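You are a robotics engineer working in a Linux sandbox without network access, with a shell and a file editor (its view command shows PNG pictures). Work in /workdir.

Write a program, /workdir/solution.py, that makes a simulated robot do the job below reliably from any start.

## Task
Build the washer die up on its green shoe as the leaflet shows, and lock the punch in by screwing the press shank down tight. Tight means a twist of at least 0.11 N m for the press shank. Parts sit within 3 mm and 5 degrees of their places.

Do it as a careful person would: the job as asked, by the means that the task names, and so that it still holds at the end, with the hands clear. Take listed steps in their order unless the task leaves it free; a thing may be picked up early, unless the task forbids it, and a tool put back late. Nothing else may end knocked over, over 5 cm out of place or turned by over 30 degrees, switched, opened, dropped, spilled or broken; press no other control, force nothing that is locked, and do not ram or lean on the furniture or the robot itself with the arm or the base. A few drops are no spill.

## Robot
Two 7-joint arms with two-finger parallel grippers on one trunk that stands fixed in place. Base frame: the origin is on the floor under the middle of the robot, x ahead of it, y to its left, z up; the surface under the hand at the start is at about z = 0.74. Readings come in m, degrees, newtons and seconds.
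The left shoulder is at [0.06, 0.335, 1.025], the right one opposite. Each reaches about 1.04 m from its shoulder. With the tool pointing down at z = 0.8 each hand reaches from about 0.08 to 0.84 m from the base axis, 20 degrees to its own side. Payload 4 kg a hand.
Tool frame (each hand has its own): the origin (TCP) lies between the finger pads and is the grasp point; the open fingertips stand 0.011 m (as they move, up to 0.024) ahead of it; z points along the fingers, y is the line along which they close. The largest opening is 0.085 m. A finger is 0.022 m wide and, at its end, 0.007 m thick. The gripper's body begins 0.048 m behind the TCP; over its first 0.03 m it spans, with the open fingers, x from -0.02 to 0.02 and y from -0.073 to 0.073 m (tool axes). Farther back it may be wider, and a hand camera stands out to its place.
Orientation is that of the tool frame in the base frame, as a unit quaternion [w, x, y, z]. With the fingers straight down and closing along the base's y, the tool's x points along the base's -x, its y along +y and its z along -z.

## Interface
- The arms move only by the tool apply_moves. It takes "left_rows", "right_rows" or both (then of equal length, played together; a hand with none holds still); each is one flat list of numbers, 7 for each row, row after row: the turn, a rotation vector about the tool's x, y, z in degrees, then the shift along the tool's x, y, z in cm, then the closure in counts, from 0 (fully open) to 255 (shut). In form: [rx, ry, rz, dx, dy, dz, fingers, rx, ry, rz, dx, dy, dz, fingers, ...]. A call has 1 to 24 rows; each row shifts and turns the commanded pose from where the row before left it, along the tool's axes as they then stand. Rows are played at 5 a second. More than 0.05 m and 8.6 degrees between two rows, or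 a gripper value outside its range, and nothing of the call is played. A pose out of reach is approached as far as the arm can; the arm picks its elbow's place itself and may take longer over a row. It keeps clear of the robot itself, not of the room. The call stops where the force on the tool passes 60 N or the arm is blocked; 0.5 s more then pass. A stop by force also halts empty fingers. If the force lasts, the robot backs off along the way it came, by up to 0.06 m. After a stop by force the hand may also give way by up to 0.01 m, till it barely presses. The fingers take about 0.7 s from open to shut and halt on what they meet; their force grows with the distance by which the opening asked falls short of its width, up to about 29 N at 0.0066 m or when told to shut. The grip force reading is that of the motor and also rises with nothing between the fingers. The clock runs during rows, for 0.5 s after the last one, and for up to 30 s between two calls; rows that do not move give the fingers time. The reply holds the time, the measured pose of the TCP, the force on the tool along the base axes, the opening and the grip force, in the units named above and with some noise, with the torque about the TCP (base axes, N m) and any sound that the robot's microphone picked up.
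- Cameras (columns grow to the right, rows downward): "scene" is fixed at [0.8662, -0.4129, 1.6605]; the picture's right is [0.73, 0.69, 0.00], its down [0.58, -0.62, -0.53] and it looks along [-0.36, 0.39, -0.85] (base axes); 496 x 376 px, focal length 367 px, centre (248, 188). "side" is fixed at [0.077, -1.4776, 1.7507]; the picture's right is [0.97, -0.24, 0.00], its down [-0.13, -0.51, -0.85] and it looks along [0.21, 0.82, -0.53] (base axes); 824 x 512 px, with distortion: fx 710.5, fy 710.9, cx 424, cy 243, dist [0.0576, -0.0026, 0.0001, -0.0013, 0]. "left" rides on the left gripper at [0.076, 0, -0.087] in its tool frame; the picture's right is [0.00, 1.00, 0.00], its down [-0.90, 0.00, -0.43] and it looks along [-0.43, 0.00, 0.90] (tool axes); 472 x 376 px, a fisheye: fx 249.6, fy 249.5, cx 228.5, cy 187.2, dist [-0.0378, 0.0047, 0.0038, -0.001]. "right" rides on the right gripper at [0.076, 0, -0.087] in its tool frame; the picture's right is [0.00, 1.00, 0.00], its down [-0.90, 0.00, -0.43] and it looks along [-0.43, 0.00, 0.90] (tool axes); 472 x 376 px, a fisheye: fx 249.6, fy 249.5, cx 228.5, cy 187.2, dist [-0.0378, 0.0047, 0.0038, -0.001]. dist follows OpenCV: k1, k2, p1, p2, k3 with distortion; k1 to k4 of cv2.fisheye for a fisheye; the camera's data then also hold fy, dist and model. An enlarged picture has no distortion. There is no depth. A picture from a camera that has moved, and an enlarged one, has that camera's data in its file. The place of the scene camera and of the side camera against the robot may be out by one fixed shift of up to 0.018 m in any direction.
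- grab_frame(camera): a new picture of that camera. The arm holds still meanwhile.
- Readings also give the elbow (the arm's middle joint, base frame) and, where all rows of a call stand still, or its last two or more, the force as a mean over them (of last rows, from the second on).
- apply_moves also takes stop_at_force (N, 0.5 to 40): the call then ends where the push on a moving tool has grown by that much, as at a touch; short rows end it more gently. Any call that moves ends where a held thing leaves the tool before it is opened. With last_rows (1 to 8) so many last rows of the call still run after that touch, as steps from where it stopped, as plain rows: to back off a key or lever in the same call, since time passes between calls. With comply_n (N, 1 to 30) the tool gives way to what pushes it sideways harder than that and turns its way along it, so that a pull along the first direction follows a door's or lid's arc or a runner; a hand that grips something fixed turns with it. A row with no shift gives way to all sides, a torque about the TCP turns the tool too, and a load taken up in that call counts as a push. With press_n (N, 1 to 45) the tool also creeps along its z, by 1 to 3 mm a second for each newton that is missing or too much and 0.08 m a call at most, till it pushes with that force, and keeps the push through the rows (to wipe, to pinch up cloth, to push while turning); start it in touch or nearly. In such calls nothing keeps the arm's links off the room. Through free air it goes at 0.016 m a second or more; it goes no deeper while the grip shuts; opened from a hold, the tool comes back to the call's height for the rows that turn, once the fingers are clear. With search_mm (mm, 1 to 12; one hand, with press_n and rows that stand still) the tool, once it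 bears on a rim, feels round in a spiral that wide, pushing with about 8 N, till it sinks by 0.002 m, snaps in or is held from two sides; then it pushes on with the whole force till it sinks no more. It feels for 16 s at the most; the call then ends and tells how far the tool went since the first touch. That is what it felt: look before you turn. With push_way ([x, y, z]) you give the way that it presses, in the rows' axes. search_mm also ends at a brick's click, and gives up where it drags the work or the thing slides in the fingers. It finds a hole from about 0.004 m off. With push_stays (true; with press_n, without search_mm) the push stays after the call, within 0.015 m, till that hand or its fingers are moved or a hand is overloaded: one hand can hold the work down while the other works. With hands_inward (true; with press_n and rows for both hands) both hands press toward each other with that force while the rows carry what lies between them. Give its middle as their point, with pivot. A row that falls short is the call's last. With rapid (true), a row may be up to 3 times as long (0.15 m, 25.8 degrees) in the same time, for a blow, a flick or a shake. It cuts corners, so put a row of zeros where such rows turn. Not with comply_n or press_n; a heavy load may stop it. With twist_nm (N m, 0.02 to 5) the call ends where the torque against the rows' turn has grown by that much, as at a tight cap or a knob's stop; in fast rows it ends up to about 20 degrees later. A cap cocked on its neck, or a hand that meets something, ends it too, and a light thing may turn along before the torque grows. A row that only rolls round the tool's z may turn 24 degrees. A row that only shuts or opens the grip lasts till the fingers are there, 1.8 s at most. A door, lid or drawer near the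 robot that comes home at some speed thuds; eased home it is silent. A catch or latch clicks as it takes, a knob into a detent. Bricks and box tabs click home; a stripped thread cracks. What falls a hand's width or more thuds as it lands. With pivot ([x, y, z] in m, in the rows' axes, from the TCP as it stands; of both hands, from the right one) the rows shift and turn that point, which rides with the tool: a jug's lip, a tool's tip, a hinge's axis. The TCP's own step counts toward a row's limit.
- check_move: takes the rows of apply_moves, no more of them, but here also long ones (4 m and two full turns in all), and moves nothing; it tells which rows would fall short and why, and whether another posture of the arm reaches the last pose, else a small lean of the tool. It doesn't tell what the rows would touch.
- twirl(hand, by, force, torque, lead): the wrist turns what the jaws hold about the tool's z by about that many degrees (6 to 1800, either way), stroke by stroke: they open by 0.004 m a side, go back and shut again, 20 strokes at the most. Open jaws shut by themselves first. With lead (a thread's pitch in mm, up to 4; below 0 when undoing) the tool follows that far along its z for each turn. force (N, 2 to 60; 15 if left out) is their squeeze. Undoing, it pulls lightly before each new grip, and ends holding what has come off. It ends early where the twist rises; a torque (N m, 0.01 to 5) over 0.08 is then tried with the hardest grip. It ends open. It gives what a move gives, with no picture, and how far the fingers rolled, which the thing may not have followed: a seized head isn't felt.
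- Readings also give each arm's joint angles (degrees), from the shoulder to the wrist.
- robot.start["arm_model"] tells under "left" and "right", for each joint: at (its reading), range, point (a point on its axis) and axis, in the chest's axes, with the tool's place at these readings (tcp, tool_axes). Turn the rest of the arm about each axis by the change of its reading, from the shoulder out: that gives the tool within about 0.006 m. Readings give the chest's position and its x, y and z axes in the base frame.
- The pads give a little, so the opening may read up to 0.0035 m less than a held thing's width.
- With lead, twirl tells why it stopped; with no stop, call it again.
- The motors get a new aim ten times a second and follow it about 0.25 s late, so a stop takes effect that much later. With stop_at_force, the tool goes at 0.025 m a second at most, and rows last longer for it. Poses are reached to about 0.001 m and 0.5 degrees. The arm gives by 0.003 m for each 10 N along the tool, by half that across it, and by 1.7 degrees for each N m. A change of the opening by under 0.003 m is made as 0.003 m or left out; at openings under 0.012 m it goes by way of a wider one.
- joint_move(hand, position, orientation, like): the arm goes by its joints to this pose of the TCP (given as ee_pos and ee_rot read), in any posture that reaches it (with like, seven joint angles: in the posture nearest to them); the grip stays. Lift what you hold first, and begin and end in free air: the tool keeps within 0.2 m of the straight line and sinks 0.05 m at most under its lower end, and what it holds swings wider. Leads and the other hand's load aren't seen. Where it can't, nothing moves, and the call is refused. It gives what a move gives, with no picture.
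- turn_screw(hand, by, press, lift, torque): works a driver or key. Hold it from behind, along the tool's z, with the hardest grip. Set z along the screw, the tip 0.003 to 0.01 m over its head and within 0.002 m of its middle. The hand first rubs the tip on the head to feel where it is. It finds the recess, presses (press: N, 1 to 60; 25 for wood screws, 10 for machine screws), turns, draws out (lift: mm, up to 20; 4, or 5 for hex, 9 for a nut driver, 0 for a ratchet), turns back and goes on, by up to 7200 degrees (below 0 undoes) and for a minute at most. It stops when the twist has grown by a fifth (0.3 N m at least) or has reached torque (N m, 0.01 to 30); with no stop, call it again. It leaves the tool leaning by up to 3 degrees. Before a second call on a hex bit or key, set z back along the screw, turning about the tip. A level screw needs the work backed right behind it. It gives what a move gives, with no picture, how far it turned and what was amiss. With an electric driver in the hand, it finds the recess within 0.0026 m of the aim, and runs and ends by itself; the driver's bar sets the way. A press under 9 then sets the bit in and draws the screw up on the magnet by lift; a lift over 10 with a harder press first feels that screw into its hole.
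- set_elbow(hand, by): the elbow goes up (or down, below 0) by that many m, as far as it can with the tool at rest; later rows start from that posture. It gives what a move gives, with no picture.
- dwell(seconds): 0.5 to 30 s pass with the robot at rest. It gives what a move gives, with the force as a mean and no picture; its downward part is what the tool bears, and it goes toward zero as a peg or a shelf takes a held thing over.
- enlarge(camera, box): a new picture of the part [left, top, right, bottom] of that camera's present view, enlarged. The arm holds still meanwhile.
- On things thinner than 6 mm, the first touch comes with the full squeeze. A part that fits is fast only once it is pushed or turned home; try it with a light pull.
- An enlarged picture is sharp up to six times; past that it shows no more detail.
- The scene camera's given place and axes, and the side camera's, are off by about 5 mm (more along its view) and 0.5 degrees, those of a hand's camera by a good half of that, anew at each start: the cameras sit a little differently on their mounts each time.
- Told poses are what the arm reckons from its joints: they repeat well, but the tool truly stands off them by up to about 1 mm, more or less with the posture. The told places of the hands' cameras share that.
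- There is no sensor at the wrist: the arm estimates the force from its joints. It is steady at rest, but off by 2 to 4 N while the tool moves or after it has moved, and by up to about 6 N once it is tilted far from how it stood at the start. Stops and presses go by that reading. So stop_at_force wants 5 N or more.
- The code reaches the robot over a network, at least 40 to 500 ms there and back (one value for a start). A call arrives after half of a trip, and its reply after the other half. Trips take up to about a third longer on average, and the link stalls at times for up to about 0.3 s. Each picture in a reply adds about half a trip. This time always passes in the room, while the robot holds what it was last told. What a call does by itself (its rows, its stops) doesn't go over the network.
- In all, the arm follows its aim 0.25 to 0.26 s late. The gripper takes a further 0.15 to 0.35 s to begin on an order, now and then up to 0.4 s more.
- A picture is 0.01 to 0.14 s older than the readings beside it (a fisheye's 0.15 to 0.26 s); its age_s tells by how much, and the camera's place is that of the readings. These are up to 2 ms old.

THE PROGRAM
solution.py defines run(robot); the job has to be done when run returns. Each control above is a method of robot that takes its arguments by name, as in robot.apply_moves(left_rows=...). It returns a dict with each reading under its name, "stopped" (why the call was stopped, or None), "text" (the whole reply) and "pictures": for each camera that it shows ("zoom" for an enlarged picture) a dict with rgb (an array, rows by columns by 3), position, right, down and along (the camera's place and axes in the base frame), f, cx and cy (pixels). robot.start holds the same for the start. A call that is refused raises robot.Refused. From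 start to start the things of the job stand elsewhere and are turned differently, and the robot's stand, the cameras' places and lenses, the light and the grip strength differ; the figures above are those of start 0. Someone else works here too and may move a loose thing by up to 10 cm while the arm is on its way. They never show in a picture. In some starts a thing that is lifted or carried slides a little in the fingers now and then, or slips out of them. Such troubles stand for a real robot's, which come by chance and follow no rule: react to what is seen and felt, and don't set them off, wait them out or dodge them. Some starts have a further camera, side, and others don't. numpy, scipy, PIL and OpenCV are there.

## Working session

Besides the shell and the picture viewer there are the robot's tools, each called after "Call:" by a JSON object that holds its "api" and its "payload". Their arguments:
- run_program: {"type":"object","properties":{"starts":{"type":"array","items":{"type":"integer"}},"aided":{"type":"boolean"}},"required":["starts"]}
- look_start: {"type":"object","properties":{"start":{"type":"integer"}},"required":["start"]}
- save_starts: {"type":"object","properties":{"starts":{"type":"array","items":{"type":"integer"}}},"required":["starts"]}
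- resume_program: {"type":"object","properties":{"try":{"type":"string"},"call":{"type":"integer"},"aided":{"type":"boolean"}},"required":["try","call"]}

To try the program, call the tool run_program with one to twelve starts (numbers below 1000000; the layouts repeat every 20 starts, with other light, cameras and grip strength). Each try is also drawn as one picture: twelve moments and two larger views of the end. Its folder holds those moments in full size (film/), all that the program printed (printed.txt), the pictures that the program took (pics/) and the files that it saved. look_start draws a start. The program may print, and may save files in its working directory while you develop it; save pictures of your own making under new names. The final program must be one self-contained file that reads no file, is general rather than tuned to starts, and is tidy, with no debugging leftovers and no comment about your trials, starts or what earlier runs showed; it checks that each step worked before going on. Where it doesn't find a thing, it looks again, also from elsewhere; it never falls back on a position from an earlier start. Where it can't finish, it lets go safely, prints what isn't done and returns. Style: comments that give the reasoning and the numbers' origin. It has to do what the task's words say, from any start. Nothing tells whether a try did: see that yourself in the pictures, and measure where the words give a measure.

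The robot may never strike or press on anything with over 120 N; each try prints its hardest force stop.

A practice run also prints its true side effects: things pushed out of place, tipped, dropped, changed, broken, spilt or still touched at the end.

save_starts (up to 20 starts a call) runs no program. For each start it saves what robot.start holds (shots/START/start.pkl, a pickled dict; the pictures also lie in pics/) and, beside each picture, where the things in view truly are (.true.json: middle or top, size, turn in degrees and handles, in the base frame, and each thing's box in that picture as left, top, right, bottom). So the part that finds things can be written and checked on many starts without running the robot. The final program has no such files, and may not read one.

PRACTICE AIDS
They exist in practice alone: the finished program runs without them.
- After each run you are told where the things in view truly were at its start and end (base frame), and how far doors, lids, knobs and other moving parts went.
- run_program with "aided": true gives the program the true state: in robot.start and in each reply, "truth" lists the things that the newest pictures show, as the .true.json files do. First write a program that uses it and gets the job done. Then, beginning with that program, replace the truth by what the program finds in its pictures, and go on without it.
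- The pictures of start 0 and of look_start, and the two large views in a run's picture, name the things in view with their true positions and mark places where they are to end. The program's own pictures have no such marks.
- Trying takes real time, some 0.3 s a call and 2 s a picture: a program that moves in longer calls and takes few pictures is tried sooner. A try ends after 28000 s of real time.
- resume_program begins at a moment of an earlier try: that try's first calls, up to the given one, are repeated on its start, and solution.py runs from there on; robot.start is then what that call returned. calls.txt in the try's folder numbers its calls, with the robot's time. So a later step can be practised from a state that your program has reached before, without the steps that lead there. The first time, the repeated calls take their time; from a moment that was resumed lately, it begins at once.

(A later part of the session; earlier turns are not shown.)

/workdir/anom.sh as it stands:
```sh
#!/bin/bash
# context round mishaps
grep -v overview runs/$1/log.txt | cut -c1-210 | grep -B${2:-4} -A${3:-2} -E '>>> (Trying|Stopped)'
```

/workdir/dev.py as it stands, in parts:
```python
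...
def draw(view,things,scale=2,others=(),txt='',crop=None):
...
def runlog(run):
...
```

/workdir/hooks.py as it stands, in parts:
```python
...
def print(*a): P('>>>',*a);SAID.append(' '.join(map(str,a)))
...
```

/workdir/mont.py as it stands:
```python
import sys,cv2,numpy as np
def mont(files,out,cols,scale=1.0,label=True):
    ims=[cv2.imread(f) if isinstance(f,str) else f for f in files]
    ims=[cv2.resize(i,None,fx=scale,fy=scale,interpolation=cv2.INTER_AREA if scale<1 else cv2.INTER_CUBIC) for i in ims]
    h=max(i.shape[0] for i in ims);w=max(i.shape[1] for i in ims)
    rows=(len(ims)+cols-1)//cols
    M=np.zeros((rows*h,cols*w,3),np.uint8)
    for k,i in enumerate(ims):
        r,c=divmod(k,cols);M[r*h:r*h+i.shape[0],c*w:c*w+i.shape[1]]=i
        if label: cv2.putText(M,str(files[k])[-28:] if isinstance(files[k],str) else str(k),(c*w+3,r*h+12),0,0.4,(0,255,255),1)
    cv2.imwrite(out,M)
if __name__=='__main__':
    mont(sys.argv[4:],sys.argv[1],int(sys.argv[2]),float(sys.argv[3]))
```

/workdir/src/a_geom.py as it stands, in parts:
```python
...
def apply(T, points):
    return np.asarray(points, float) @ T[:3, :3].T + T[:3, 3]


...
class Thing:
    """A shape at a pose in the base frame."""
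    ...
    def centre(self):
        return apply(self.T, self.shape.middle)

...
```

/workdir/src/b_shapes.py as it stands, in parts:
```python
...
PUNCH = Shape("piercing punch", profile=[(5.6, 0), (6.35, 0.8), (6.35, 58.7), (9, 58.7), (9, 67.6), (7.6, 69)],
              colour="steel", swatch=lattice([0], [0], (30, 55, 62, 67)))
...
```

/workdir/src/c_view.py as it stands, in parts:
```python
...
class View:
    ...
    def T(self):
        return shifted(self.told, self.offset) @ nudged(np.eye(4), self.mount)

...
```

Call:
{"api": "run_program", "payload": {"starts": [1,5,6,7,8,9,10,11], "aided": true}}

```text
start 1: the program ran to its end; ended at 942 s after 537 calls; force stops 0; side effects: none; picture: runs/020_start1/film.png
truly, at the start (base frame, m): guide pillar middle [0.705, 0.317, 0.801], turned -92.0 degrees; die spring middle [0.396, 0.194, 0.756], turned -88.0 degrees; guide pillar middle [0.701, 0.229, 0.801], turned -92.0 degrees; die spring middle [0.445, 0.174, 0.756], turned -115.0 degrees; die ring middle [0.599, 0.394, 0.75], turned 100.0 degrees; stripper plate middle [0.507, -0.181, 0.768], turned -88.0 degrees; punch plate middle [0.579, -0.179, 0.774], turned -88.0 degrees; piercing punch middle [0.66, 0.011, 0.774], turned 117.0 degrees; press shank middle [0.727, -0.24, 0.758], turned -91.0 degrees; plate holder middle [0.579, -0.179, 0.762], turned -88.0 degrees; pillar holder middle [0.637, 0.276, 0.76], turned -92.0 degrees
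truly, at the end (base frame, m): guide pillar middle [0.575, 0.096, 0.796], turned 83.0 degrees; die spring middle [0.575, 0.097, 0.803], turned -173.0 degrees; guide pillar middle [0.575, 0.004, 0.796], turned -94.0 degrees; die spring middle [0.575, 0.005, 0.803], turned 178.0 degrees; die ring middle [0.575, 0.05, 0.767], turned -51.0 degrees; stripper plate middle [0.575, 0.05, 0.782], turned -90.0 degrees; punch plate middle [0.575, 0.05, 0.83], turned -90.0 degrees; piercing punch middle [0.575, 0.051, 0.818], turned 85.0 degrees; press shank middle [0.575, 0.05, 0.862], turned 42.0 degrees; pillar holder middle [0.637, 0.276, 0.76], turned -93.0 degrees
the part slipped out of the fingers. | the part slipped out of the fingers. | Stopped, as no hand gets to the press shank. Parts not fitted: none. The press shank is not known to be tight. | END t=942 cpu=178

start 5: the program ran to its end; ended at 697 s after 391 calls; force stops 0; side effects: none; picture: runs/020_start5/film.png
truly, at the start (base frame, m): guide pillar middle [0.563, 0.227, 0.801], turned -98.0 degrees; die spring middle [0.278, 0.252, 0.756], turned 53.0 degrees; guide pillar middle [0.55, 0.14, 0.801], turned -98.0 degrees; die spring middle [0.541, -0.044, 0.756], turned -15.0 degrees; die ring middle [0.53, 0.305, 0.75], turned -8.0 degrees; stripper plate middle [0.301, -0.244, 0.768], turned -84.0 degrees; punch plate middle [0.373, -0.236, 0.774], turned -84.0 degrees; piercing punch middle [0.599, -0.249, 0.774], turned -115.0 degrees; press shank middle [0.542, -0.381, 0.758], turned -64.0 degrees; plate holder middle [0.373, -0.236, 0.762], turned -84.0 degrees; pillar holder middle [0.491, 0.193, 0.76], turned -98.0 degrees; washer die leaflet middle [0.763, 0.278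, 0.873], turned -95.0 degrees
truly, at the end (base frame, m): guide pillar middle [0.425, 0.046, 0.796], turned -170.0 degrees; die spring middle [0.425, 0.046, 0.803], turned -61.0 degrees; guide pillar middle [0.425, -0.046, 0.796], turned 158.0 degrees; die spring middle [0.425, -0.046, 0.803], turned -137.0 degrees; die ring middle [0.425, 0.0, 0.767], turned -139.0 degrees; stripper plate middle [0.425, 0.0, 0.782], turned -90.0 degrees; punch plate middle [0.424, -0.001, 0.83], turned -90.0 degrees; piercing punch middle [0.424, -0.001, 0.818], turned 129.0 degrees; press shank middle [0.424, -0.001, 0.862], turned -149.0 degrees; plate holder middle [0.373, -0.236, 0.762], turned -84.0 degrees; pillar holder middle [0.492, 0.193, 0.76], turned -98.0 degrees; washer die leaflet middle [0.763, 0.278, 0.873], turned -95.0 degrees
Stopped, as no hand gets to the press shank. Parts not fitted: none. The press shank is not known to be tight. | END t=697 cpu=140

start 6: the program ran to its end; ended at 730 s after 403 calls; force stops 0; side effects: none; picture: runs/020_start6/film.png
truly, at the start (base frame, m): guide pillar middle [0.554, 0.36, 0.801], turned -84.0 degrees; die spring middle [0.675, 0.075, 0.756], turned -79.0 degrees; guide pillar middle [0.563, 0.272, 0.801], turned -84.0 degrees; die spring middle [0.63, -0.044, 0.756], turned -56.0 degrees; die ring middle [0.643, 0.4, 0.75], turned -137.0 degrees; stripper plate middle [0.484, -0.228, 0.768], turned -84.0 degrees; punch plate middle [0.556, -0.22, 0.774], turned -84.0 degrees; piercing punch middle [0.685, -0.086, 0.774], turned -46.0 degrees; press shank middle [0.688, -0.356, 0.758], turned 179.0 degrees; pillar holder middle [0.493, 0.31, 0.76], turned -84.0 degrees; plate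 holder middle [0.556, -0.22, 0.762], turned -84.0 degrees
truly, at the end (base frame, m): guide pillar middle [0.575, 0.096, 0.796], turned -79.0 degrees; die spring middle [0.575, 0.096, 0.803], turned -172.0 degrees; guide pillar middle [0.575, 0.004, 0.796], turned -64.0 degrees; die spring middle [0.575, 0.004, 0.803], turned -44.0 degrees; die ring middle [0.575, 0.05, 0.767], turned 98.0 degrees; stripper plate middle [0.575, 0.05, 0.782], turned -90.0 degrees; punch plate middle [0.575, 0.05, 0.83], turned -90.0 degrees; piercing punch middle [0.575, 0.05, 0.818], turned -96.0 degrees; press shank middle [0.575, 0.05, 0.862], turned -85.0 degrees; pillar holder middle [0.493, 0.309, 0.76], turned -84.0 degrees; plate holder middle [0.556, -0.22, 0.762], turned -84.0 degrees
Stopped, as no hand gets to the press shank. Parts not fitted: none. The press shank is not known to be tight. | END t=730 cpu=131

start 7: the program ran to its end; ended at 829 s after 458 calls; force stops 0; side effects: none; picture: runs/020_start7/film.png
truly, at the start (base frame, m): guide pillar middle [0.525, 0.265, 0.801], turned -83.0 degrees; die spring middle [0.486, 0.343, 0.756], turned -12.0 degrees; guide pillar middle [0.536, 0.178, 0.801], turned -83.0 degrees; die spring middle [0.27, 0.272, 0.756], turned -124.0 degrees; die ring middle [0.36, -0.002, 0.75], turned -62.0 degrees; stripper plate middle [0.278, -0.225, 0.768], turned -88.0 degrees; punch plate middle [0.35, -0.222, 0.774], turned -88.0 degrees; piercing punch middle [0.698, -0.16, 0.774], turned -13.0 degrees; press shank middle [0.462, -0.354, 0.758], turned -166.0 degrees; pillar holder middle [0.465, 0.213, 0.76], turned -83.0 degrees; plate holder middle [0.35, -0.222, 0.762], turned -88.0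 degrees; washer die leaflet middle [0.749, 0.313, 0.873], turned -104.0 degrees
truly, at the end (base frame, m): guide pillar middle [0.425, 0.046, 0.796], turned 136.0 degrees; die spring middle [0.425, 0.045, 0.803], turned -90.0 degrees; guide pillar middle [0.425, -0.046, 0.796], turned 113.0 degrees; die spring middle [0.425, -0.046, 0.803], turned -105.0 degrees; die ring middle [0.425, 0.0, 0.767], turned -128.0 degrees; stripper plate middle [0.425, 0.0, 0.782], turned -90.0 degrees; punch plate middle [0.424, 0.0, 0.83], turned -90.0 degrees; piercing punch middle [0.424, 0.0, 0.818], turned -11.0 degrees; press shank middle [0.424, 0.0, 0.862], turned -145.0 degrees; pillar holder middle [0.465, 0.213, 0.76], turned -82.0 degrees; washer die leaflet middle [0.749, 0.313, 0.873], turned -104.0 degrees; plate holder middle [0.35, -0.222, 0.762], turned -88.0 degrees
the part slipped out of the fingers. | the arm fell short. | Stopped, as no hand gets to the press shank. Parts not fitted: none. The press shank is not known to be tight. | END t=829 cpu=159

start 8: the program ran to its end; ended at 786 s after 397 calls; force stops 0; side effects: none; picture: runs/020_start8/film.png
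truly, at the start (base frame, m): guide pillar middle [0.478, 0.383, 0.801], turned -76.0 degrees; die spring middle [0.39, 0.073, 0.756], turned 119.0 degrees; guide pillar middle [0.498, 0.297, 0.801], turned -76.0 degrees; die spring middle [0.359, 0.128, 0.756], turned 13.0 degrees; die ring middle [0.424, 0.189, 0.75], turned 66.0 degrees; stripper plate middle [0.373, -0.278, 0.768], turned -55.0 degrees; punch plate middle [0.432, -0.237, 0.774], turned -55.0 degrees; piercing punch middle [0.498, -0.089, 0.774], turned -39.0 degrees; press shank middle [0.609, -0.251, 0.758], turned 112.0 degrees; pillar holder middle [0.424, 0.324, 0.76], turned -76.0 degrees; plate holder middle [0.432, -0.237, 0.762], turned -55.0 degrees; washer die leaflet middle [0.77, 0.352, 0.873], turned -84.0 degrees
truly, at the end (base frame, m): guide pillar middle [0.476, 0.096, 0.796], turned 0.0 degrees; die spring middle [0.476, 0.004, 0.803], turned 43.0 degrees; guide pillar middle [0.475, 0.004, 0.796], turned -81.0 degrees; die spring middle [0.477, 0.096, 0.803], turned -76.0 degrees; die ring middle [0.475, 0.05, 0.767], turned -92.0 degrees; stripper plate middle [0.476, 0.05, 0.782], turned -90.0 degrees; punch plate middle [0.476, 0.05, 0.83], turned 90.0 degrees; piercing punch middle [0.476, 0.05, 0.818], turned 42.0 degrees; press shank middle [0.476, 0.05, 0.862], turned -98.0 degrees; pillar holder middle [0.425, 0.323, 0.76], turned -77.0 degrees; plate holder middle [0.432, -0.237, 0.762], turned -55.0 degrees; washer die leaflet middle [0.77, 0.352, 0.873], turned -84.0 degrees
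Stopped, as no hand gets to the press shank. Parts not fitted: none. The press shank is not known to be tight. | END t=786 cpu=139

start 9: the program ran to its end; ended at 752 s after 415 calls; force stops 0; side effects: none; picture: runs/020_start9/film.png
truly, at the start (base frame, m): guide pillar middle [0.514, 0.315, 0.801], turned -83.0 degrees; die spring middle [0.619, 0.015, 0.756], turned 155.0 degrees; guide pillar middle [0.525, 0.228, 0.801], turned -83.0 degrees; die spring middle [0.384, -0.044, 0.756], turned -80.0 degrees; die ring middle [0.45, 0.178, 0.75], turned -179.0 degrees; stripper plate middle [0.314, -0.195, 0.768], turned -91.0 degrees; punch plate middle [0.386, -0.195, 0.774], turned -91.0 degrees; piercing punch middle [0.598, -0.154, 0.774], turned 175.0 degrees; press shank middle [0.631, -0.27, 0.758], turned -46.0 degrees; pillar holder middle [0.454, 0.263, 0.76], turned -83.0 degrees; plate holder middle [0.386, -0.195, 0.762], turned -91.0 degrees; washer die leaflet middle [0.773, 0.141, 0.873], turned -94.0 degrees
truly, at the end (base frame, m): guide pillar middle [0.475, 0.046, 0.796], turned -73.0 degrees; die spring middle [0.476, 0.047, 0.803], turned 108.0 degrees; guide pillar middle [0.475, -0.046, 0.796], turned -43.0 degrees; die spring middle [0.476, -0.045, 0.803], turned -104.0 degrees; die ring middle [0.475, 0.001, 0.767], turned -160.0 degrees; stripper plate middle [0.475, 0.0, 0.782], turned -90.0 degrees; punch plate middle [0.475, 0.0, 0.83], turned -90.0 degrees; piercing punch middle [0.475, 0.0, 0.818], turned 65.0 degrees; press shank middle [0.475, 0.0, 0.862], turned 16.0 degrees; pillar holder middle [0.454, 0.263, 0.76], turned -83.0 degrees; plate holder middle [0.386, -0.195, 0.762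], turned -91.0 degrees
the part slipped out of the fingers. | Stopped, as no hand gets to the press shank. Parts not fitted: none. The press shank is not known to be tight. | END t=752 cpu=149

start 10: the program ran to its end; ended at 812 s after 431 calls; force stops 0; side effects: none; picture: runs/020_start10/film.png
truly, at the start (base frame, m): guide pillar middle [0.514, 0.285, 0.801], turned -105.0 degrees; die spring middle [0.607, 0.137, 0.756], turned -128.0 degrees; guide pillar middle [0.492, 0.2, 0.801], turned -105.0 degrees; die spring middle [0.346, -0.048, 0.756], turned 82.0 degrees; die ring middle [0.295, 0.128, 0.75], turned -66.0 degrees; stripper plate middle [0.368, -0.32, 0.768], turned -62.0 degrees; punch plate middle [0.432, -0.286, 0.774], turned -62.0 degrees; piercing punch middle [0.578, -0.045, 0.774], turned 154.0 degrees; press shank middle [0.419, -0.115, 0.758], turned 3.0 degrees; pillar holder middle [0.439, 0.259, 0.76], turned -105.0 degrees; washer die leaflet middle [0.775, 0.296, 0.873], turned -89.0 degrees; plate holder middle [0.432, -0.286, 0.762], turned -62.0 degrees
truly, at the end (base frame, m): guide pillar middle [0.475, 0.047, 0.796], turned 174.0 degrees; die spring middle [0.475, 0.046, 0.803], turned -64.0 degrees; guide pillar middle [0.475, -0.045, 0.796], turned -162.0 degrees; die spring middle [0.476, -0.045, 0.803], turned 133.0 degrees; die ring middle [0.475, 0.0, 0.767], turned 8.0 degrees; stripper plate middle [0.475, 0.0, 0.782], turned -90.0 degrees; punch plate middle [0.475, 0.001, 0.83], turned 90.0 degrees; piercing punch middle [0.475, 0.001, 0.818], turned 68.0 degrees; press shank middle [0.475, 0.001, 0.862], turned -23.0 degrees; plate holder middle [0.432, -0.286, 0.762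], turned -62.0 degrees; pillar holder middle [0.439, 0.259, 0.76], turned -105.0 degrees; washer die leaflet middle [0.775, 0.296, 0.873], turned -89.0 degrees
Stopped, as no hand gets to the press shank. Parts not fitted: none. The press shank is not known to be tight. | END t=812 cpu=159

start 11: the program ran to its end; ended at 1239 s after 649 calls; force stops 0; side effects: none; picture: runs/020_start11/film.png
truly, at the start (base frame, m): guide pillar middle [0.515, 0.395, 0.801], turned -66.0 degrees; die spring middle [0.476, 0.315, 0.77], turned -151.0 degrees; guide pillar middle [0.551, 0.315, 0.801], turned -66.0 degrees; die spring middle [0.485, 0.047, 0.756], turned -117.0 degrees; die ring middle [0.261, 0.133, 0.75], turned -178.0 degrees; stripper plate middle [0.295, -0.141, 0.768], turned -101.0 degrees; punch plate middle [0.366, -0.155, 0.774], turned -101.0 degrees; piercing punch middle [0.599, -0.252, 0.774], turned -70.0 degrees; press shank middle [0.411, -0.264, 0.762], turned -100.0 degrees; pillar holder middle [0.473, 0.327, 0.76], turned -66.0 degrees; plate holder middle [0.366, -0.155, 0.762], turned -101.0 degrees; washer die leaflet middle [0.751, 0.179, 0.873], turned -76.0 degrees
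truly, at the end (base frame, m): guide pillar middle [0.425, 0.004, 0.796], turned 72.0 degrees; die spring middle [0.424, 0.096, 0.803], turned 149.0 degrees; guide pillar middle [0.425, 0.096, 0.796], turned 172.0 degrees; die spring middle [0.425, 0.004, 0.803], turned -123.0 degrees; die ring middle [0.425, 0.05, 0.767], turned 175.0 degrees; stripper plate middle [0.425, 0.05, 0.782], turned -90.0 degrees; punch plate middle [0.425, 0.05, 0.83], turned -90.0 degrees; piercing punch middle [0.425, 0.05, 0.818], turned -39.0 degrees; press shank middle [0.425, 0.05, 0.862], turned -148.0 degrees; pillar holder middle [0.473, 0.327, 0.76], turned -66.0 degrees; plate holder middle [0.365, -0.155, 0.762], turned -101.0 degrees
the fingers shut to 0 mm on a part 29 mm wide. | the arm fell short. | Stopped, as no hand gets to the press shank. Parts not fitted: none. The press shank is not known to be tight. | END t=1239 cpu=311
```

```bash
cd /workdir; ./anom.sh 020_start7 3 3 | grep -A7 -B4 "fell short" | cut -c1-200 | head -16; ./anom.sh 020_start11 3 3 | grep -A3 -B4 "fell short"| cut -c1-200 | head -12; grep -h check: runs/020*/log.txt | cut -c1-250 | head; grep -c joint_move runs/020*/log.txt; grep -c NONE v/fallen1.txt; wc -l v/fallen1.txt; grep -v "F [0-9]*s" v/fallen1.txt
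```

```text
--
[ 623.3]   inhand d [-0.7  0.4  0.6] ang [-0.8 -2.7  0. ] piercing punch at [425.   -0.  900.1] tilt 3.0 score 0.61 err [-1.   2.  -0.9] true tilt 1
[ 627.9]     apply_moves right [423.9   1.1 924. ] F [-1.2  0.6  1. ] [ 51.  30.  12.  89.  -4.  60. -77.] stopped in row 9 (right hand): the force on the tool changed by as much as was asked; the com
[ 645.1]     apply_moves right [429.3   0.9 921.4] F [-0.5  1.4  8.9] [ 51.  31.  11.  89.  -4.  59. -77.] the right tool went since the first touch: [0.0056, -0.0001, -0.0026]
[ 647.3] >>> Trying again: the arm fell short.
[ 653.2]   inhand d [ 2.  -1.1 -3.4] ang [0.4 1.1 0. ] piercing punch at [ 560.6 -133.2  803.2] tilt 1.1 score 0.62 err [ 0.6 -0.2  1.2] true tilt 1
[ 658.3]     apply_moves right [ 562.9 -136.9  821.8] F [-0.3  0.8  2.6] [  8.  47. -22.  83.  18.  54.  71.] stopped in row 8 (right hand): the force on the tool changed by as much as was asked; the 
[ 658.3]   let go: foot [ 561.9 -135.   740.9] F [-0.3  0.8  2.6] joints [  8.  47. -22.  83.  18.  54.  71.]
--
[ 813.3]     apply_moves right [422.8  -1.5 872.2] F [0.3 2.1 7.8] [39. 34. -4. 93.  3. 52. 30.] the right tool went since the first touch: [-0.0013, -0.0004, -0.0012]
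[ 813.3]   let go: foot [423.4   0.1 837.6] F [0.3 2.1 7.8] joints [39. 34. -4. 93.  3. 52. 30.]
[ 822.9]   close(2) press shank at [424.9   0.1 862.6] tilt 0.3 score 0.61 err [0.9 0.1 0.6] true tilt 0 from [425.7   0.  862. ] 2s
--
[1154.1] PLAN press shank right final=True pitch 0 w 35.6 cost 0.0 pick [ 550.7 -324.3  777.1] lean 0 [492.  44.  -7.] place [425.1  50.4 873.8] lean 0 [554.  59. -45.] 0s
[1163.0]   hover d [ 0.3  0.1 -0. ] press shank at [ 551.3 -324.1  765.3] tilt 0.2 score 0.71 err [0.3 0.9 0.3] true tilt 0
[1171.3]   picked gap 35.2 joints [-12.  41. -20.  95.  19.  46.  18.]
[1175.6] >>> Trying again: the arm fell short.
[1179.8]   inhand d [ 1.4 -0.8 -0.4] ang [ 0.4 -1.   0. ] press shank at [270.6 140.6 791.3] tilt 0.9 score 0.71 err [0.6 0.6 1.3] true tilt 1
[1184.8]   let go: foot [271.3 139.3 741.3] F [-0.3 -0.3  6.1] joints [ 53.  48. -22.  93.  24.  43. -26.]
[1194.9]   close(2) press shank at [271.1 139.1 765.4] tilt 0.1 score 0.67 err [0.1 1.1 0.4] true tilt 0 from [270.  138.4 765. ] 4s
runs/020_start1/log.txt:1
runs/020_start10/log.txt:0
runs/020_start11/log.txt:1
runs/020_start5/log.txt:0
runs/020_start6/log.txt:1
runs/020_start7/log.txt:1
runs/020_start8/log.txt:0
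runs/020_start9/log.txt:0
27
180 v/fallen1.txt
17 stripper plate 0 [441. -14. 745.] floor 0 plate holder 3.4 NONE 0s
20 stripper plate 0 [ 426. -154.  759.] floor 14 plate holder 0.0 NONE 1s
21 stripper plate 0 [547.   2. 771.] floor 26 shoe -0.0 NONE 1s
22 stripper plate 0 [ 569. -246.  789.] floor 44 plate holder -0.0 NONE 1s
23 punch plate 0 [ 344. -112.  751.] floor 0 plate holder 7.0 NONE 0s
24 stripper plate 0 [460. -78. 745.] floor 0 shoe 3.2 NONE 0s
24 punch plate 0 [527.  -2. 797.] floor 46 stripper plate -0.0 NONE 2s
25 stripper plate 0 [ 342. -113.  745.] floor 0 shoe 0.7 NONE 0s
26 stripper plate 0 [ 541. -118.  745.] floor 0 plate holder 9.3 NONE 0s
27 stripper plate 0 [ 323. -103.  745.] floor 0 shoe 5.3 NONE 0s
27 punch plate 0 [415.  -1. 797.] floor 46 stripper plate -0.0 NONE 2s
28 stripper plate 0 [390. -93. 745.] floor 0 plate holder 1.9 NONE 0s
29 stripper plate 0 [300. -86. 745.] floor 0 plate holder 8.6 NONE 0s
30 stripper plate 0 [ 319. -287.  759.] floor 14 plate holder 0.0 NONE 1s
31 stripper plate 0 [ 355. -172.  781.] floor 36 punch plate -0.0 NONE 1s
32 stripper plate 0 [365. -88. 745.] floor 0 plate holder 3.8 NONE 0s
33 guide pillar 90 [419. 110. 748.] floor 0 pillar holder 0.7 NONE 3s
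33 stripper plate 0 [ 384. -302.  783.] floor 38 punch plate -0.2 NONE 1s
33 punch plate 0 [ 404. -186.  751.] floor 0 plate holder 4.0 NONE 0s
34 stripper plate 0 [ 348. -170.  745.] floor 0 shoe 11.8 NONE 0s
34 punch plate 0 [ 349. -178.  751.] floor 0 shoe 13.1 NONE 0s
35 stripper plate 0 [ 436. -217.  768.] floor 23 plate holder -0.0 NONE 1s
35 punch plate 0 [ 462. -185.  765.] floor 14 plate holder 0.0 NONE 1s
36 stripper plate 0 [ 465. -159.  760.] floor 15 plate holder -0.0 NONE 1s
38 guide pillar 90 [547. 254. 748.] floor 0 pillar holder 5.3 NONE 2s
38 stripper plate 0 [ 261. -110.  745.] floor 0 plate holder 4.3 NONE 0s
39 stripper plate 0 [ 405. -229.  745.] floor 0 plate holder 3.1 NONE 0s
```

```bash
cd /workdir; grep -E "close|SURVEY|PLAN|>>>" runs/020_start11/log.txt | cut -c1-175 | awk 'NR<=200' | grep -v -E "score 0\.[5-8].* err \[ ?-?[01]\.[0-9]? +-?[01]\.[0-9]? +-?[01]\.[0-9]? ?\]" | grep -v "final=True pitch 0"
```

```text
[   0.0] SURVEY
[ 199.3]   close(2) guide pillar at [251.3 123.  782.6] tilt 38.9 score 0.20 err [-299.7 -192.   -18.4] true tilt 0 from [272.9 130.7 793.8] 8s
[ 217.7]   close(4) guide pillar at [276.6 115.6 784.3] tilt 37.3 score 0.10 err [-274.4 -199.4  -16.7] true tilt 0 from [251.3 123.  782.6] 14s
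[ 238.4]   close(2) guide pillar at [371.5 302.8 748.1] tilt 91.4 score 0.16 err [-143.5  -92.2  -52.9] true tilt 0 from [351.5 339.2 791.1] 9s
[ 256.6]   close(2) guide pillar at [388.9 304.9 762.4] tilt 90.0 score 0.16 err [-126.1  -90.1  -38.6] true tilt 0 from [367.4 304.  744.6] 6s
[ 326.9]   close(2) guide pillar at [ 765.2 -624.4  756.8] tilt 76.1 score 0.30 err [ 214.2 -939.4  -44.2] true tilt 0 from [ 764.2 -629.7  748.5] 6s
[ 342.8]   close(4) guide pillar at [ 740.3 -634.6  785.4] tilt 30.4 score 0.21 err [ 189.3 -949.6  -15.6] true tilt 0 from [ 765.2 -624.4  756.8] 12s
[ 370.0]   close(4) guide pillar at [ 739.2 -632.8  785.9] tilt 30.2 score 0.20 err [ 188.2 -947.8  -15.1] true tilt 0 from [ 740.3 -634.6  785.4] 14s
[ 396.6]   close(2) guide pillar at [ 653.4 -520.2  746.2] tilt 90.0 score 0.29 err [ 102.4 -835.2  -54.8] true tilt 0 from [ 629.4 -497.1  748.8] 5s
[ 410.9]   close(4) guide pillar at [ 669.1 -502.6  745.2] tilt 89.4 score 0.19 err [ 118.1 -817.6  -55.8] true tilt 0 from [ 653.4 -520.2  746.2] 11s
[ 441.4]   close(4) guide pillar at [ 669.  -501.1  743.2] tilt 90.0 score 0.14 err [ 118.  -816.1  -57.8] true tilt 0 from [ 669.1 -502.6  745.2] 11s
[ 462.1]   close(2) guide pillar at [ 273.6 -502.8  746.8] tilt 90.3 score 0.30 err [-277.4 -817.8  -54.2] true tilt 0 from [ 269.3 -497.6  748. ] 6s
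[ 480.7]   close(4) guide pillar at [ 263.5 -502.9  746.5] tilt 91.1 score 0.18 err [-287.5 -817.9  -54.5] true tilt 0 from [ 273.6 -502.8  746.8] 14s
[ 511.7]   close(2) guide pillar at [ 844.2 -520.2  745.2] tilt 90.2 score 0.28 err [ 293.2 -835.2  -55.8] true tilt 0 from [ 842.7 -519.5  748.2] 5s
[ 535.7]   close(4) guide pillar at [ 853.4 -520.2  745.1] tilt 90.1 score 0.12 err [ 302.4 -835.2  -55.9] true tilt 0 from [ 844.2 -520.2  745.2] 11s
[ 640.9] SURVEY
[ 702.0]   close(2) guide pillar at [ 267.4 -153.2  762. ] tilt 90.9 score 0.37 err [-157.6 -157.2  -34. ] true tilt 0 from [ 263.8 -159.6  762.4] 8s
[ 718.7]   close(4) guide pillar at [ 267.4 -153.4  759.9] tilt 90.8 score 0.16 err [-157.6 -157.4  -36.1] true tilt 0 from [ 267.4 -153.2  762. ] 12s
[ 847.3] >>> Trying again: the fingers shut to 0 mm on a part 29 mm wide.
[ 856.1]   close(2) die spring at [511.   81.6 755.5] tilt 74.9 score 0.13 err [-10.   -1.4  -0.5] true tilt 0 from [485.   47.5 755.3] 4s
[ 856.1] SURVEY
[1112.7] PLAN press shank right final=False pitch -50 w 35.6 cost 0.6 pick [ 410.3 -276.9  769. ] lean 66 [ 432.   57. -155.] place [ 546.9 -309.9  774.2] lean 50 [498.  76. -
[1175.6] >>> Trying again: the arm fell short.
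[1232.7] >>> Stopped, as no hand gets to the press shank. Parts not fitted: none. The press shank is not known to be tight.
[1239.3] >>> END t=1239 cpu=311
```

```bash
cd /workdir; grep -E "overview (guide|pillar)" runs/020_start11/log.txt | cut -c1-170; grep -h "went since" runs/020*/log.txt | cut -c1-9,85-220 | wc -l;  grep -B2 -h "went since" runs/020*/log.txt | grep -E "inhand|went since" | sed -e 's/.*ang \[[^]]*\]//' -e 's/.*first touch://' | cut -c1-110 | paste - - ; cat > t17.py <<'EOF'
from dev import *
L=runlog('020_start11')
l=L[0];K=[x for x in L if x['tag']=='close'][3]['known']
print([(k.shape.name,k.centre.round()) for k in K])
ims=[]
for v in l['views'][:4]: ims.append(cv2.resize(draw(v,[k for k in K],1,K),(500,500)))
mont(ims,'v/a.png',2,1,False)
EOF
python3 t17.py
```

```text
[ 100.4]  overview pillar holder: [473. 327. 761.] 0.62 14s
[ 171.6]  overview guide pillar: [516. 397. 799.] 0.47 [273. 131. 794.] 0.37 [351. 339. 791.] 0.21 4s
[ 299.7]  overview guide pillar: [ 764. -630.  749.] 0.32 [ 629. -497.  749.] 0.31 [ 269. -498.  748.] 0.30 5s
[ 678.7]  overview guide pillar: [ 264. -160.  762.] 0.31 [551. 315. 829.] 0.30 [ 269. -129.  762.] 0.24 4s
9
 guide pillar at [477.9 -41.5 839.4] tilt 1.1 score 0.60 err [-0.1  2.5 -2.6] true tilt 1	 [-0.0013, 0.0015, -0.0184] stopped in row 3 (left hand): it sank and bears again, or is held from two sides; 
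 die ring at [425.4  49.8 800.6] tilt 0.6 score 0.74 err [-0.6 -0.2 -0.4] true tilt 1	 [-0.0006, -0.0009, 0.0004] stopped in row 3 (right hand): it sank and bears again, or is held from two sides;
 piercing punch at [424.2   1.6 900.5] tilt 0.3 score 0.66 err [ 0.2 -0.4  1.5] true tilt 1	 [-0.0009, -0.0035, -0.0588] stopped in row 3 (right hand): it sank and bears again, or is held from two sides
 die ring at [574.   51.2 800.7] tilt 0.2 score 0.74 err [-1.  -0.8  0.7] true tilt 0	 [-0.0012, 0.0, 0.0002] stopped in row 3 (left hand): it sank and bears again, or is held from two sides; the 
 piercing punch at [425.   -0.  900.1] tilt 3.0 score 0.61 err [-1.   2.  -0.9] true tilt 1	 [0.0056, -0.0001, -0.0026]
 press shank at [424.6   1.4 903. ] tilt 0.6 score 0.64 err [0.6 0.4 1. ] true tilt 1	 [-0.0013, -0.0004, -0.0012]
 piercing punch at [476.8  48.4 900.2] tilt 1.5 score 0.46 err [0.8 0.4 0.2] true tilt 3	 [-0.0019, 0.0015, -0.0439] stopped in row 3 (left hand): it sank and bears again, or is held from two sides; 
 die ring at [475.1   0.4 801. ] tilt 0.1 score 0.75 err [ 0.1 -0.6  1. ] true tilt 0	 [-0.0001, 0.0004, -0.0002]
 piercing punch at [468.7   4.2 901.4] tilt 1.0 score 0.44 err [0.7 1.2 0.4] true tilt 2	 [0.0025, -0.0027, -0.0575] stopped in row 3 (right hand): it sank and bears again, or is held from two sides;
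[('shoe', array([425.,  50., 753.])), ('leaflet', array([720., 173., 874.])), ('punch plate', array([ 365., -154.,  775.])), ('stripper plate', array([ 294., -141.,  769.])), ('plate holder', array([ 365., -154.,  763.])), ('pillar holder', array([473., 327., 761.])), ('die spring', array([476., 315., 770.])), ('die spring', array([485.,  48., 755.])), ('piercing punch', array([ 599., -251.,  775.]))]
```

View /workdir/v/a.png

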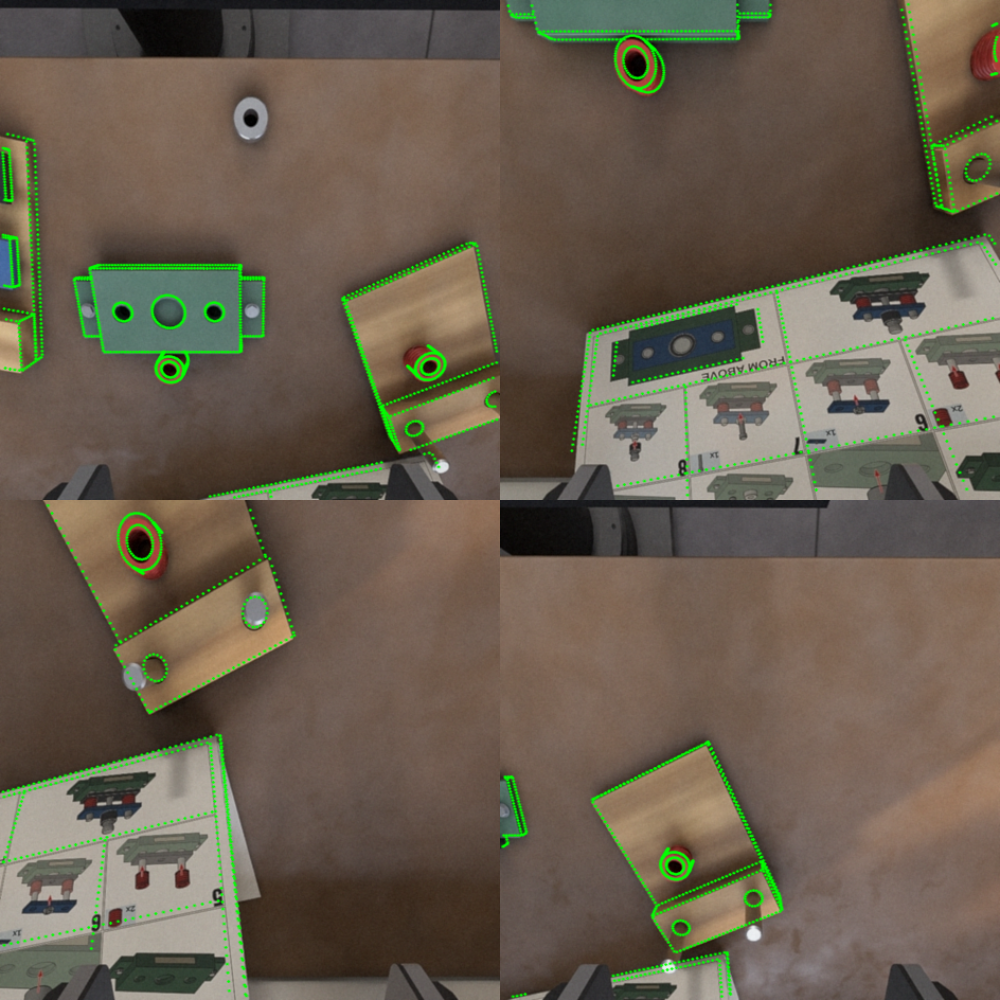

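```bash
cd /workdir; cat > t17.py <<'EOF'
from dev import *
ims=[]
for s in (1,5,6,7,8,9,10,11):
  L=runlog(f'020_start{s}')
  l=[l for l in L if l['tag']=='hand' and l['r'][0].shape is PUNCH][0]
  r=Thing(PUNCH,l['tool']@l['r'][0].T);h=l['held'][0];t=[t for t in l['truth'] if 'punch' in t['name'] and 'plate' not in t['name']][0]
  Rt=l['tool'][:3,:3]
  print(s,'foot d',l['r'][0].T[:3,3]-h.T[:3,3],'head d',apply(l['r'][0].T,[0,0,64])-apply(h.T,[0,0,64]),'centre err(tool)',(r.centre-np.array(t['centre'])*1000)@Rt,'tilt',t['tilt'],t['size'],round(l['r'][0].score,2))
  i=draw(l['views'][0],[r],1.5,l['known'],f'{s}',crop=20);ims.append(cv2.resize(i,None,fx=420/i.shape[0],fy=420/i.shape[0],interpolation=cv2.INTER_AREA))
mont(ims,'v/a.png',4,1,False)
EOF
python3 t17.py; grep -c "went since" runs/020*/log.txt | tr '\n' ' '
```

```text
1 foot d [ 0.2   0.81 -0.81] head d [ 0.54 -0.4  -0.8 ] centre err(tool) [-0.95 -0.58  0.47] tilt 1 [0.018, 0.018, 0.069] 0.58
5 foot d [-0.63  0.86 -1.17] head d [-0.93  0.82 -1.17] centre err(tool) [ 0.36  0.14 -1.5 ] tilt 1 [0.018, 0.018, 0.069] 0.66
6 foot d [ 1.29 -0.69 -0.17] head d [ 0.79 -0.4  -0.17] centre err(tool) [0.39 0.35 0.37] tilt 0 [0.018, 0.018, 0.069] 0.59
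7 foot d [-2.3   0.87  0.6 ] head d [ 0.76 -0.02  0.68] centre err(tool) [-2.01 -0.92  0.9 ] tilt 1 [0.018, 0.018, 0.069] 0.61
8 foot d [-0.34  1.38  0.89] head d [-0.13 -0.37  0.92] centre err(tool) [ 0.12 -0.87 -0.19] tilt 3 [0.018, 0.018, 0.069] 0.46
9 foot d [-4.17  1.02 -2.61] head d [-3.53 -0.23 -2.59] centre err(tool) [-0.18 -1.4  -0.41] tilt 2 [0.018, 0.018, 0.069] 0.44
10 foot d [-0.16  0.33  0.  ] head d [-0.17 -0.47  0.01] centre err(tool) [ 0.79 -1.09 -0.14] tilt 1 [0.018, 0.018, 0.069] 0.61
11 foot d [ 0.2   0.81 -0.81] head d [ 0.54 -0.4  -0.8 ] centre err(tool) [-0.95 -0.58  0.47] tilt 1 [0.018, 0.018, 0.069] 0.58
runs/020_start1/log.txt:0 runs/020_start10/log.txt:1 runs/020_start11/log.txt:1 runs/020_start5/log.txt:1 runs/020_start6/log.txt:1 runs/020_start7/log.txt:2 runs/020_start8/log.txt:1 runs/020_start9/log.txt:2 
```

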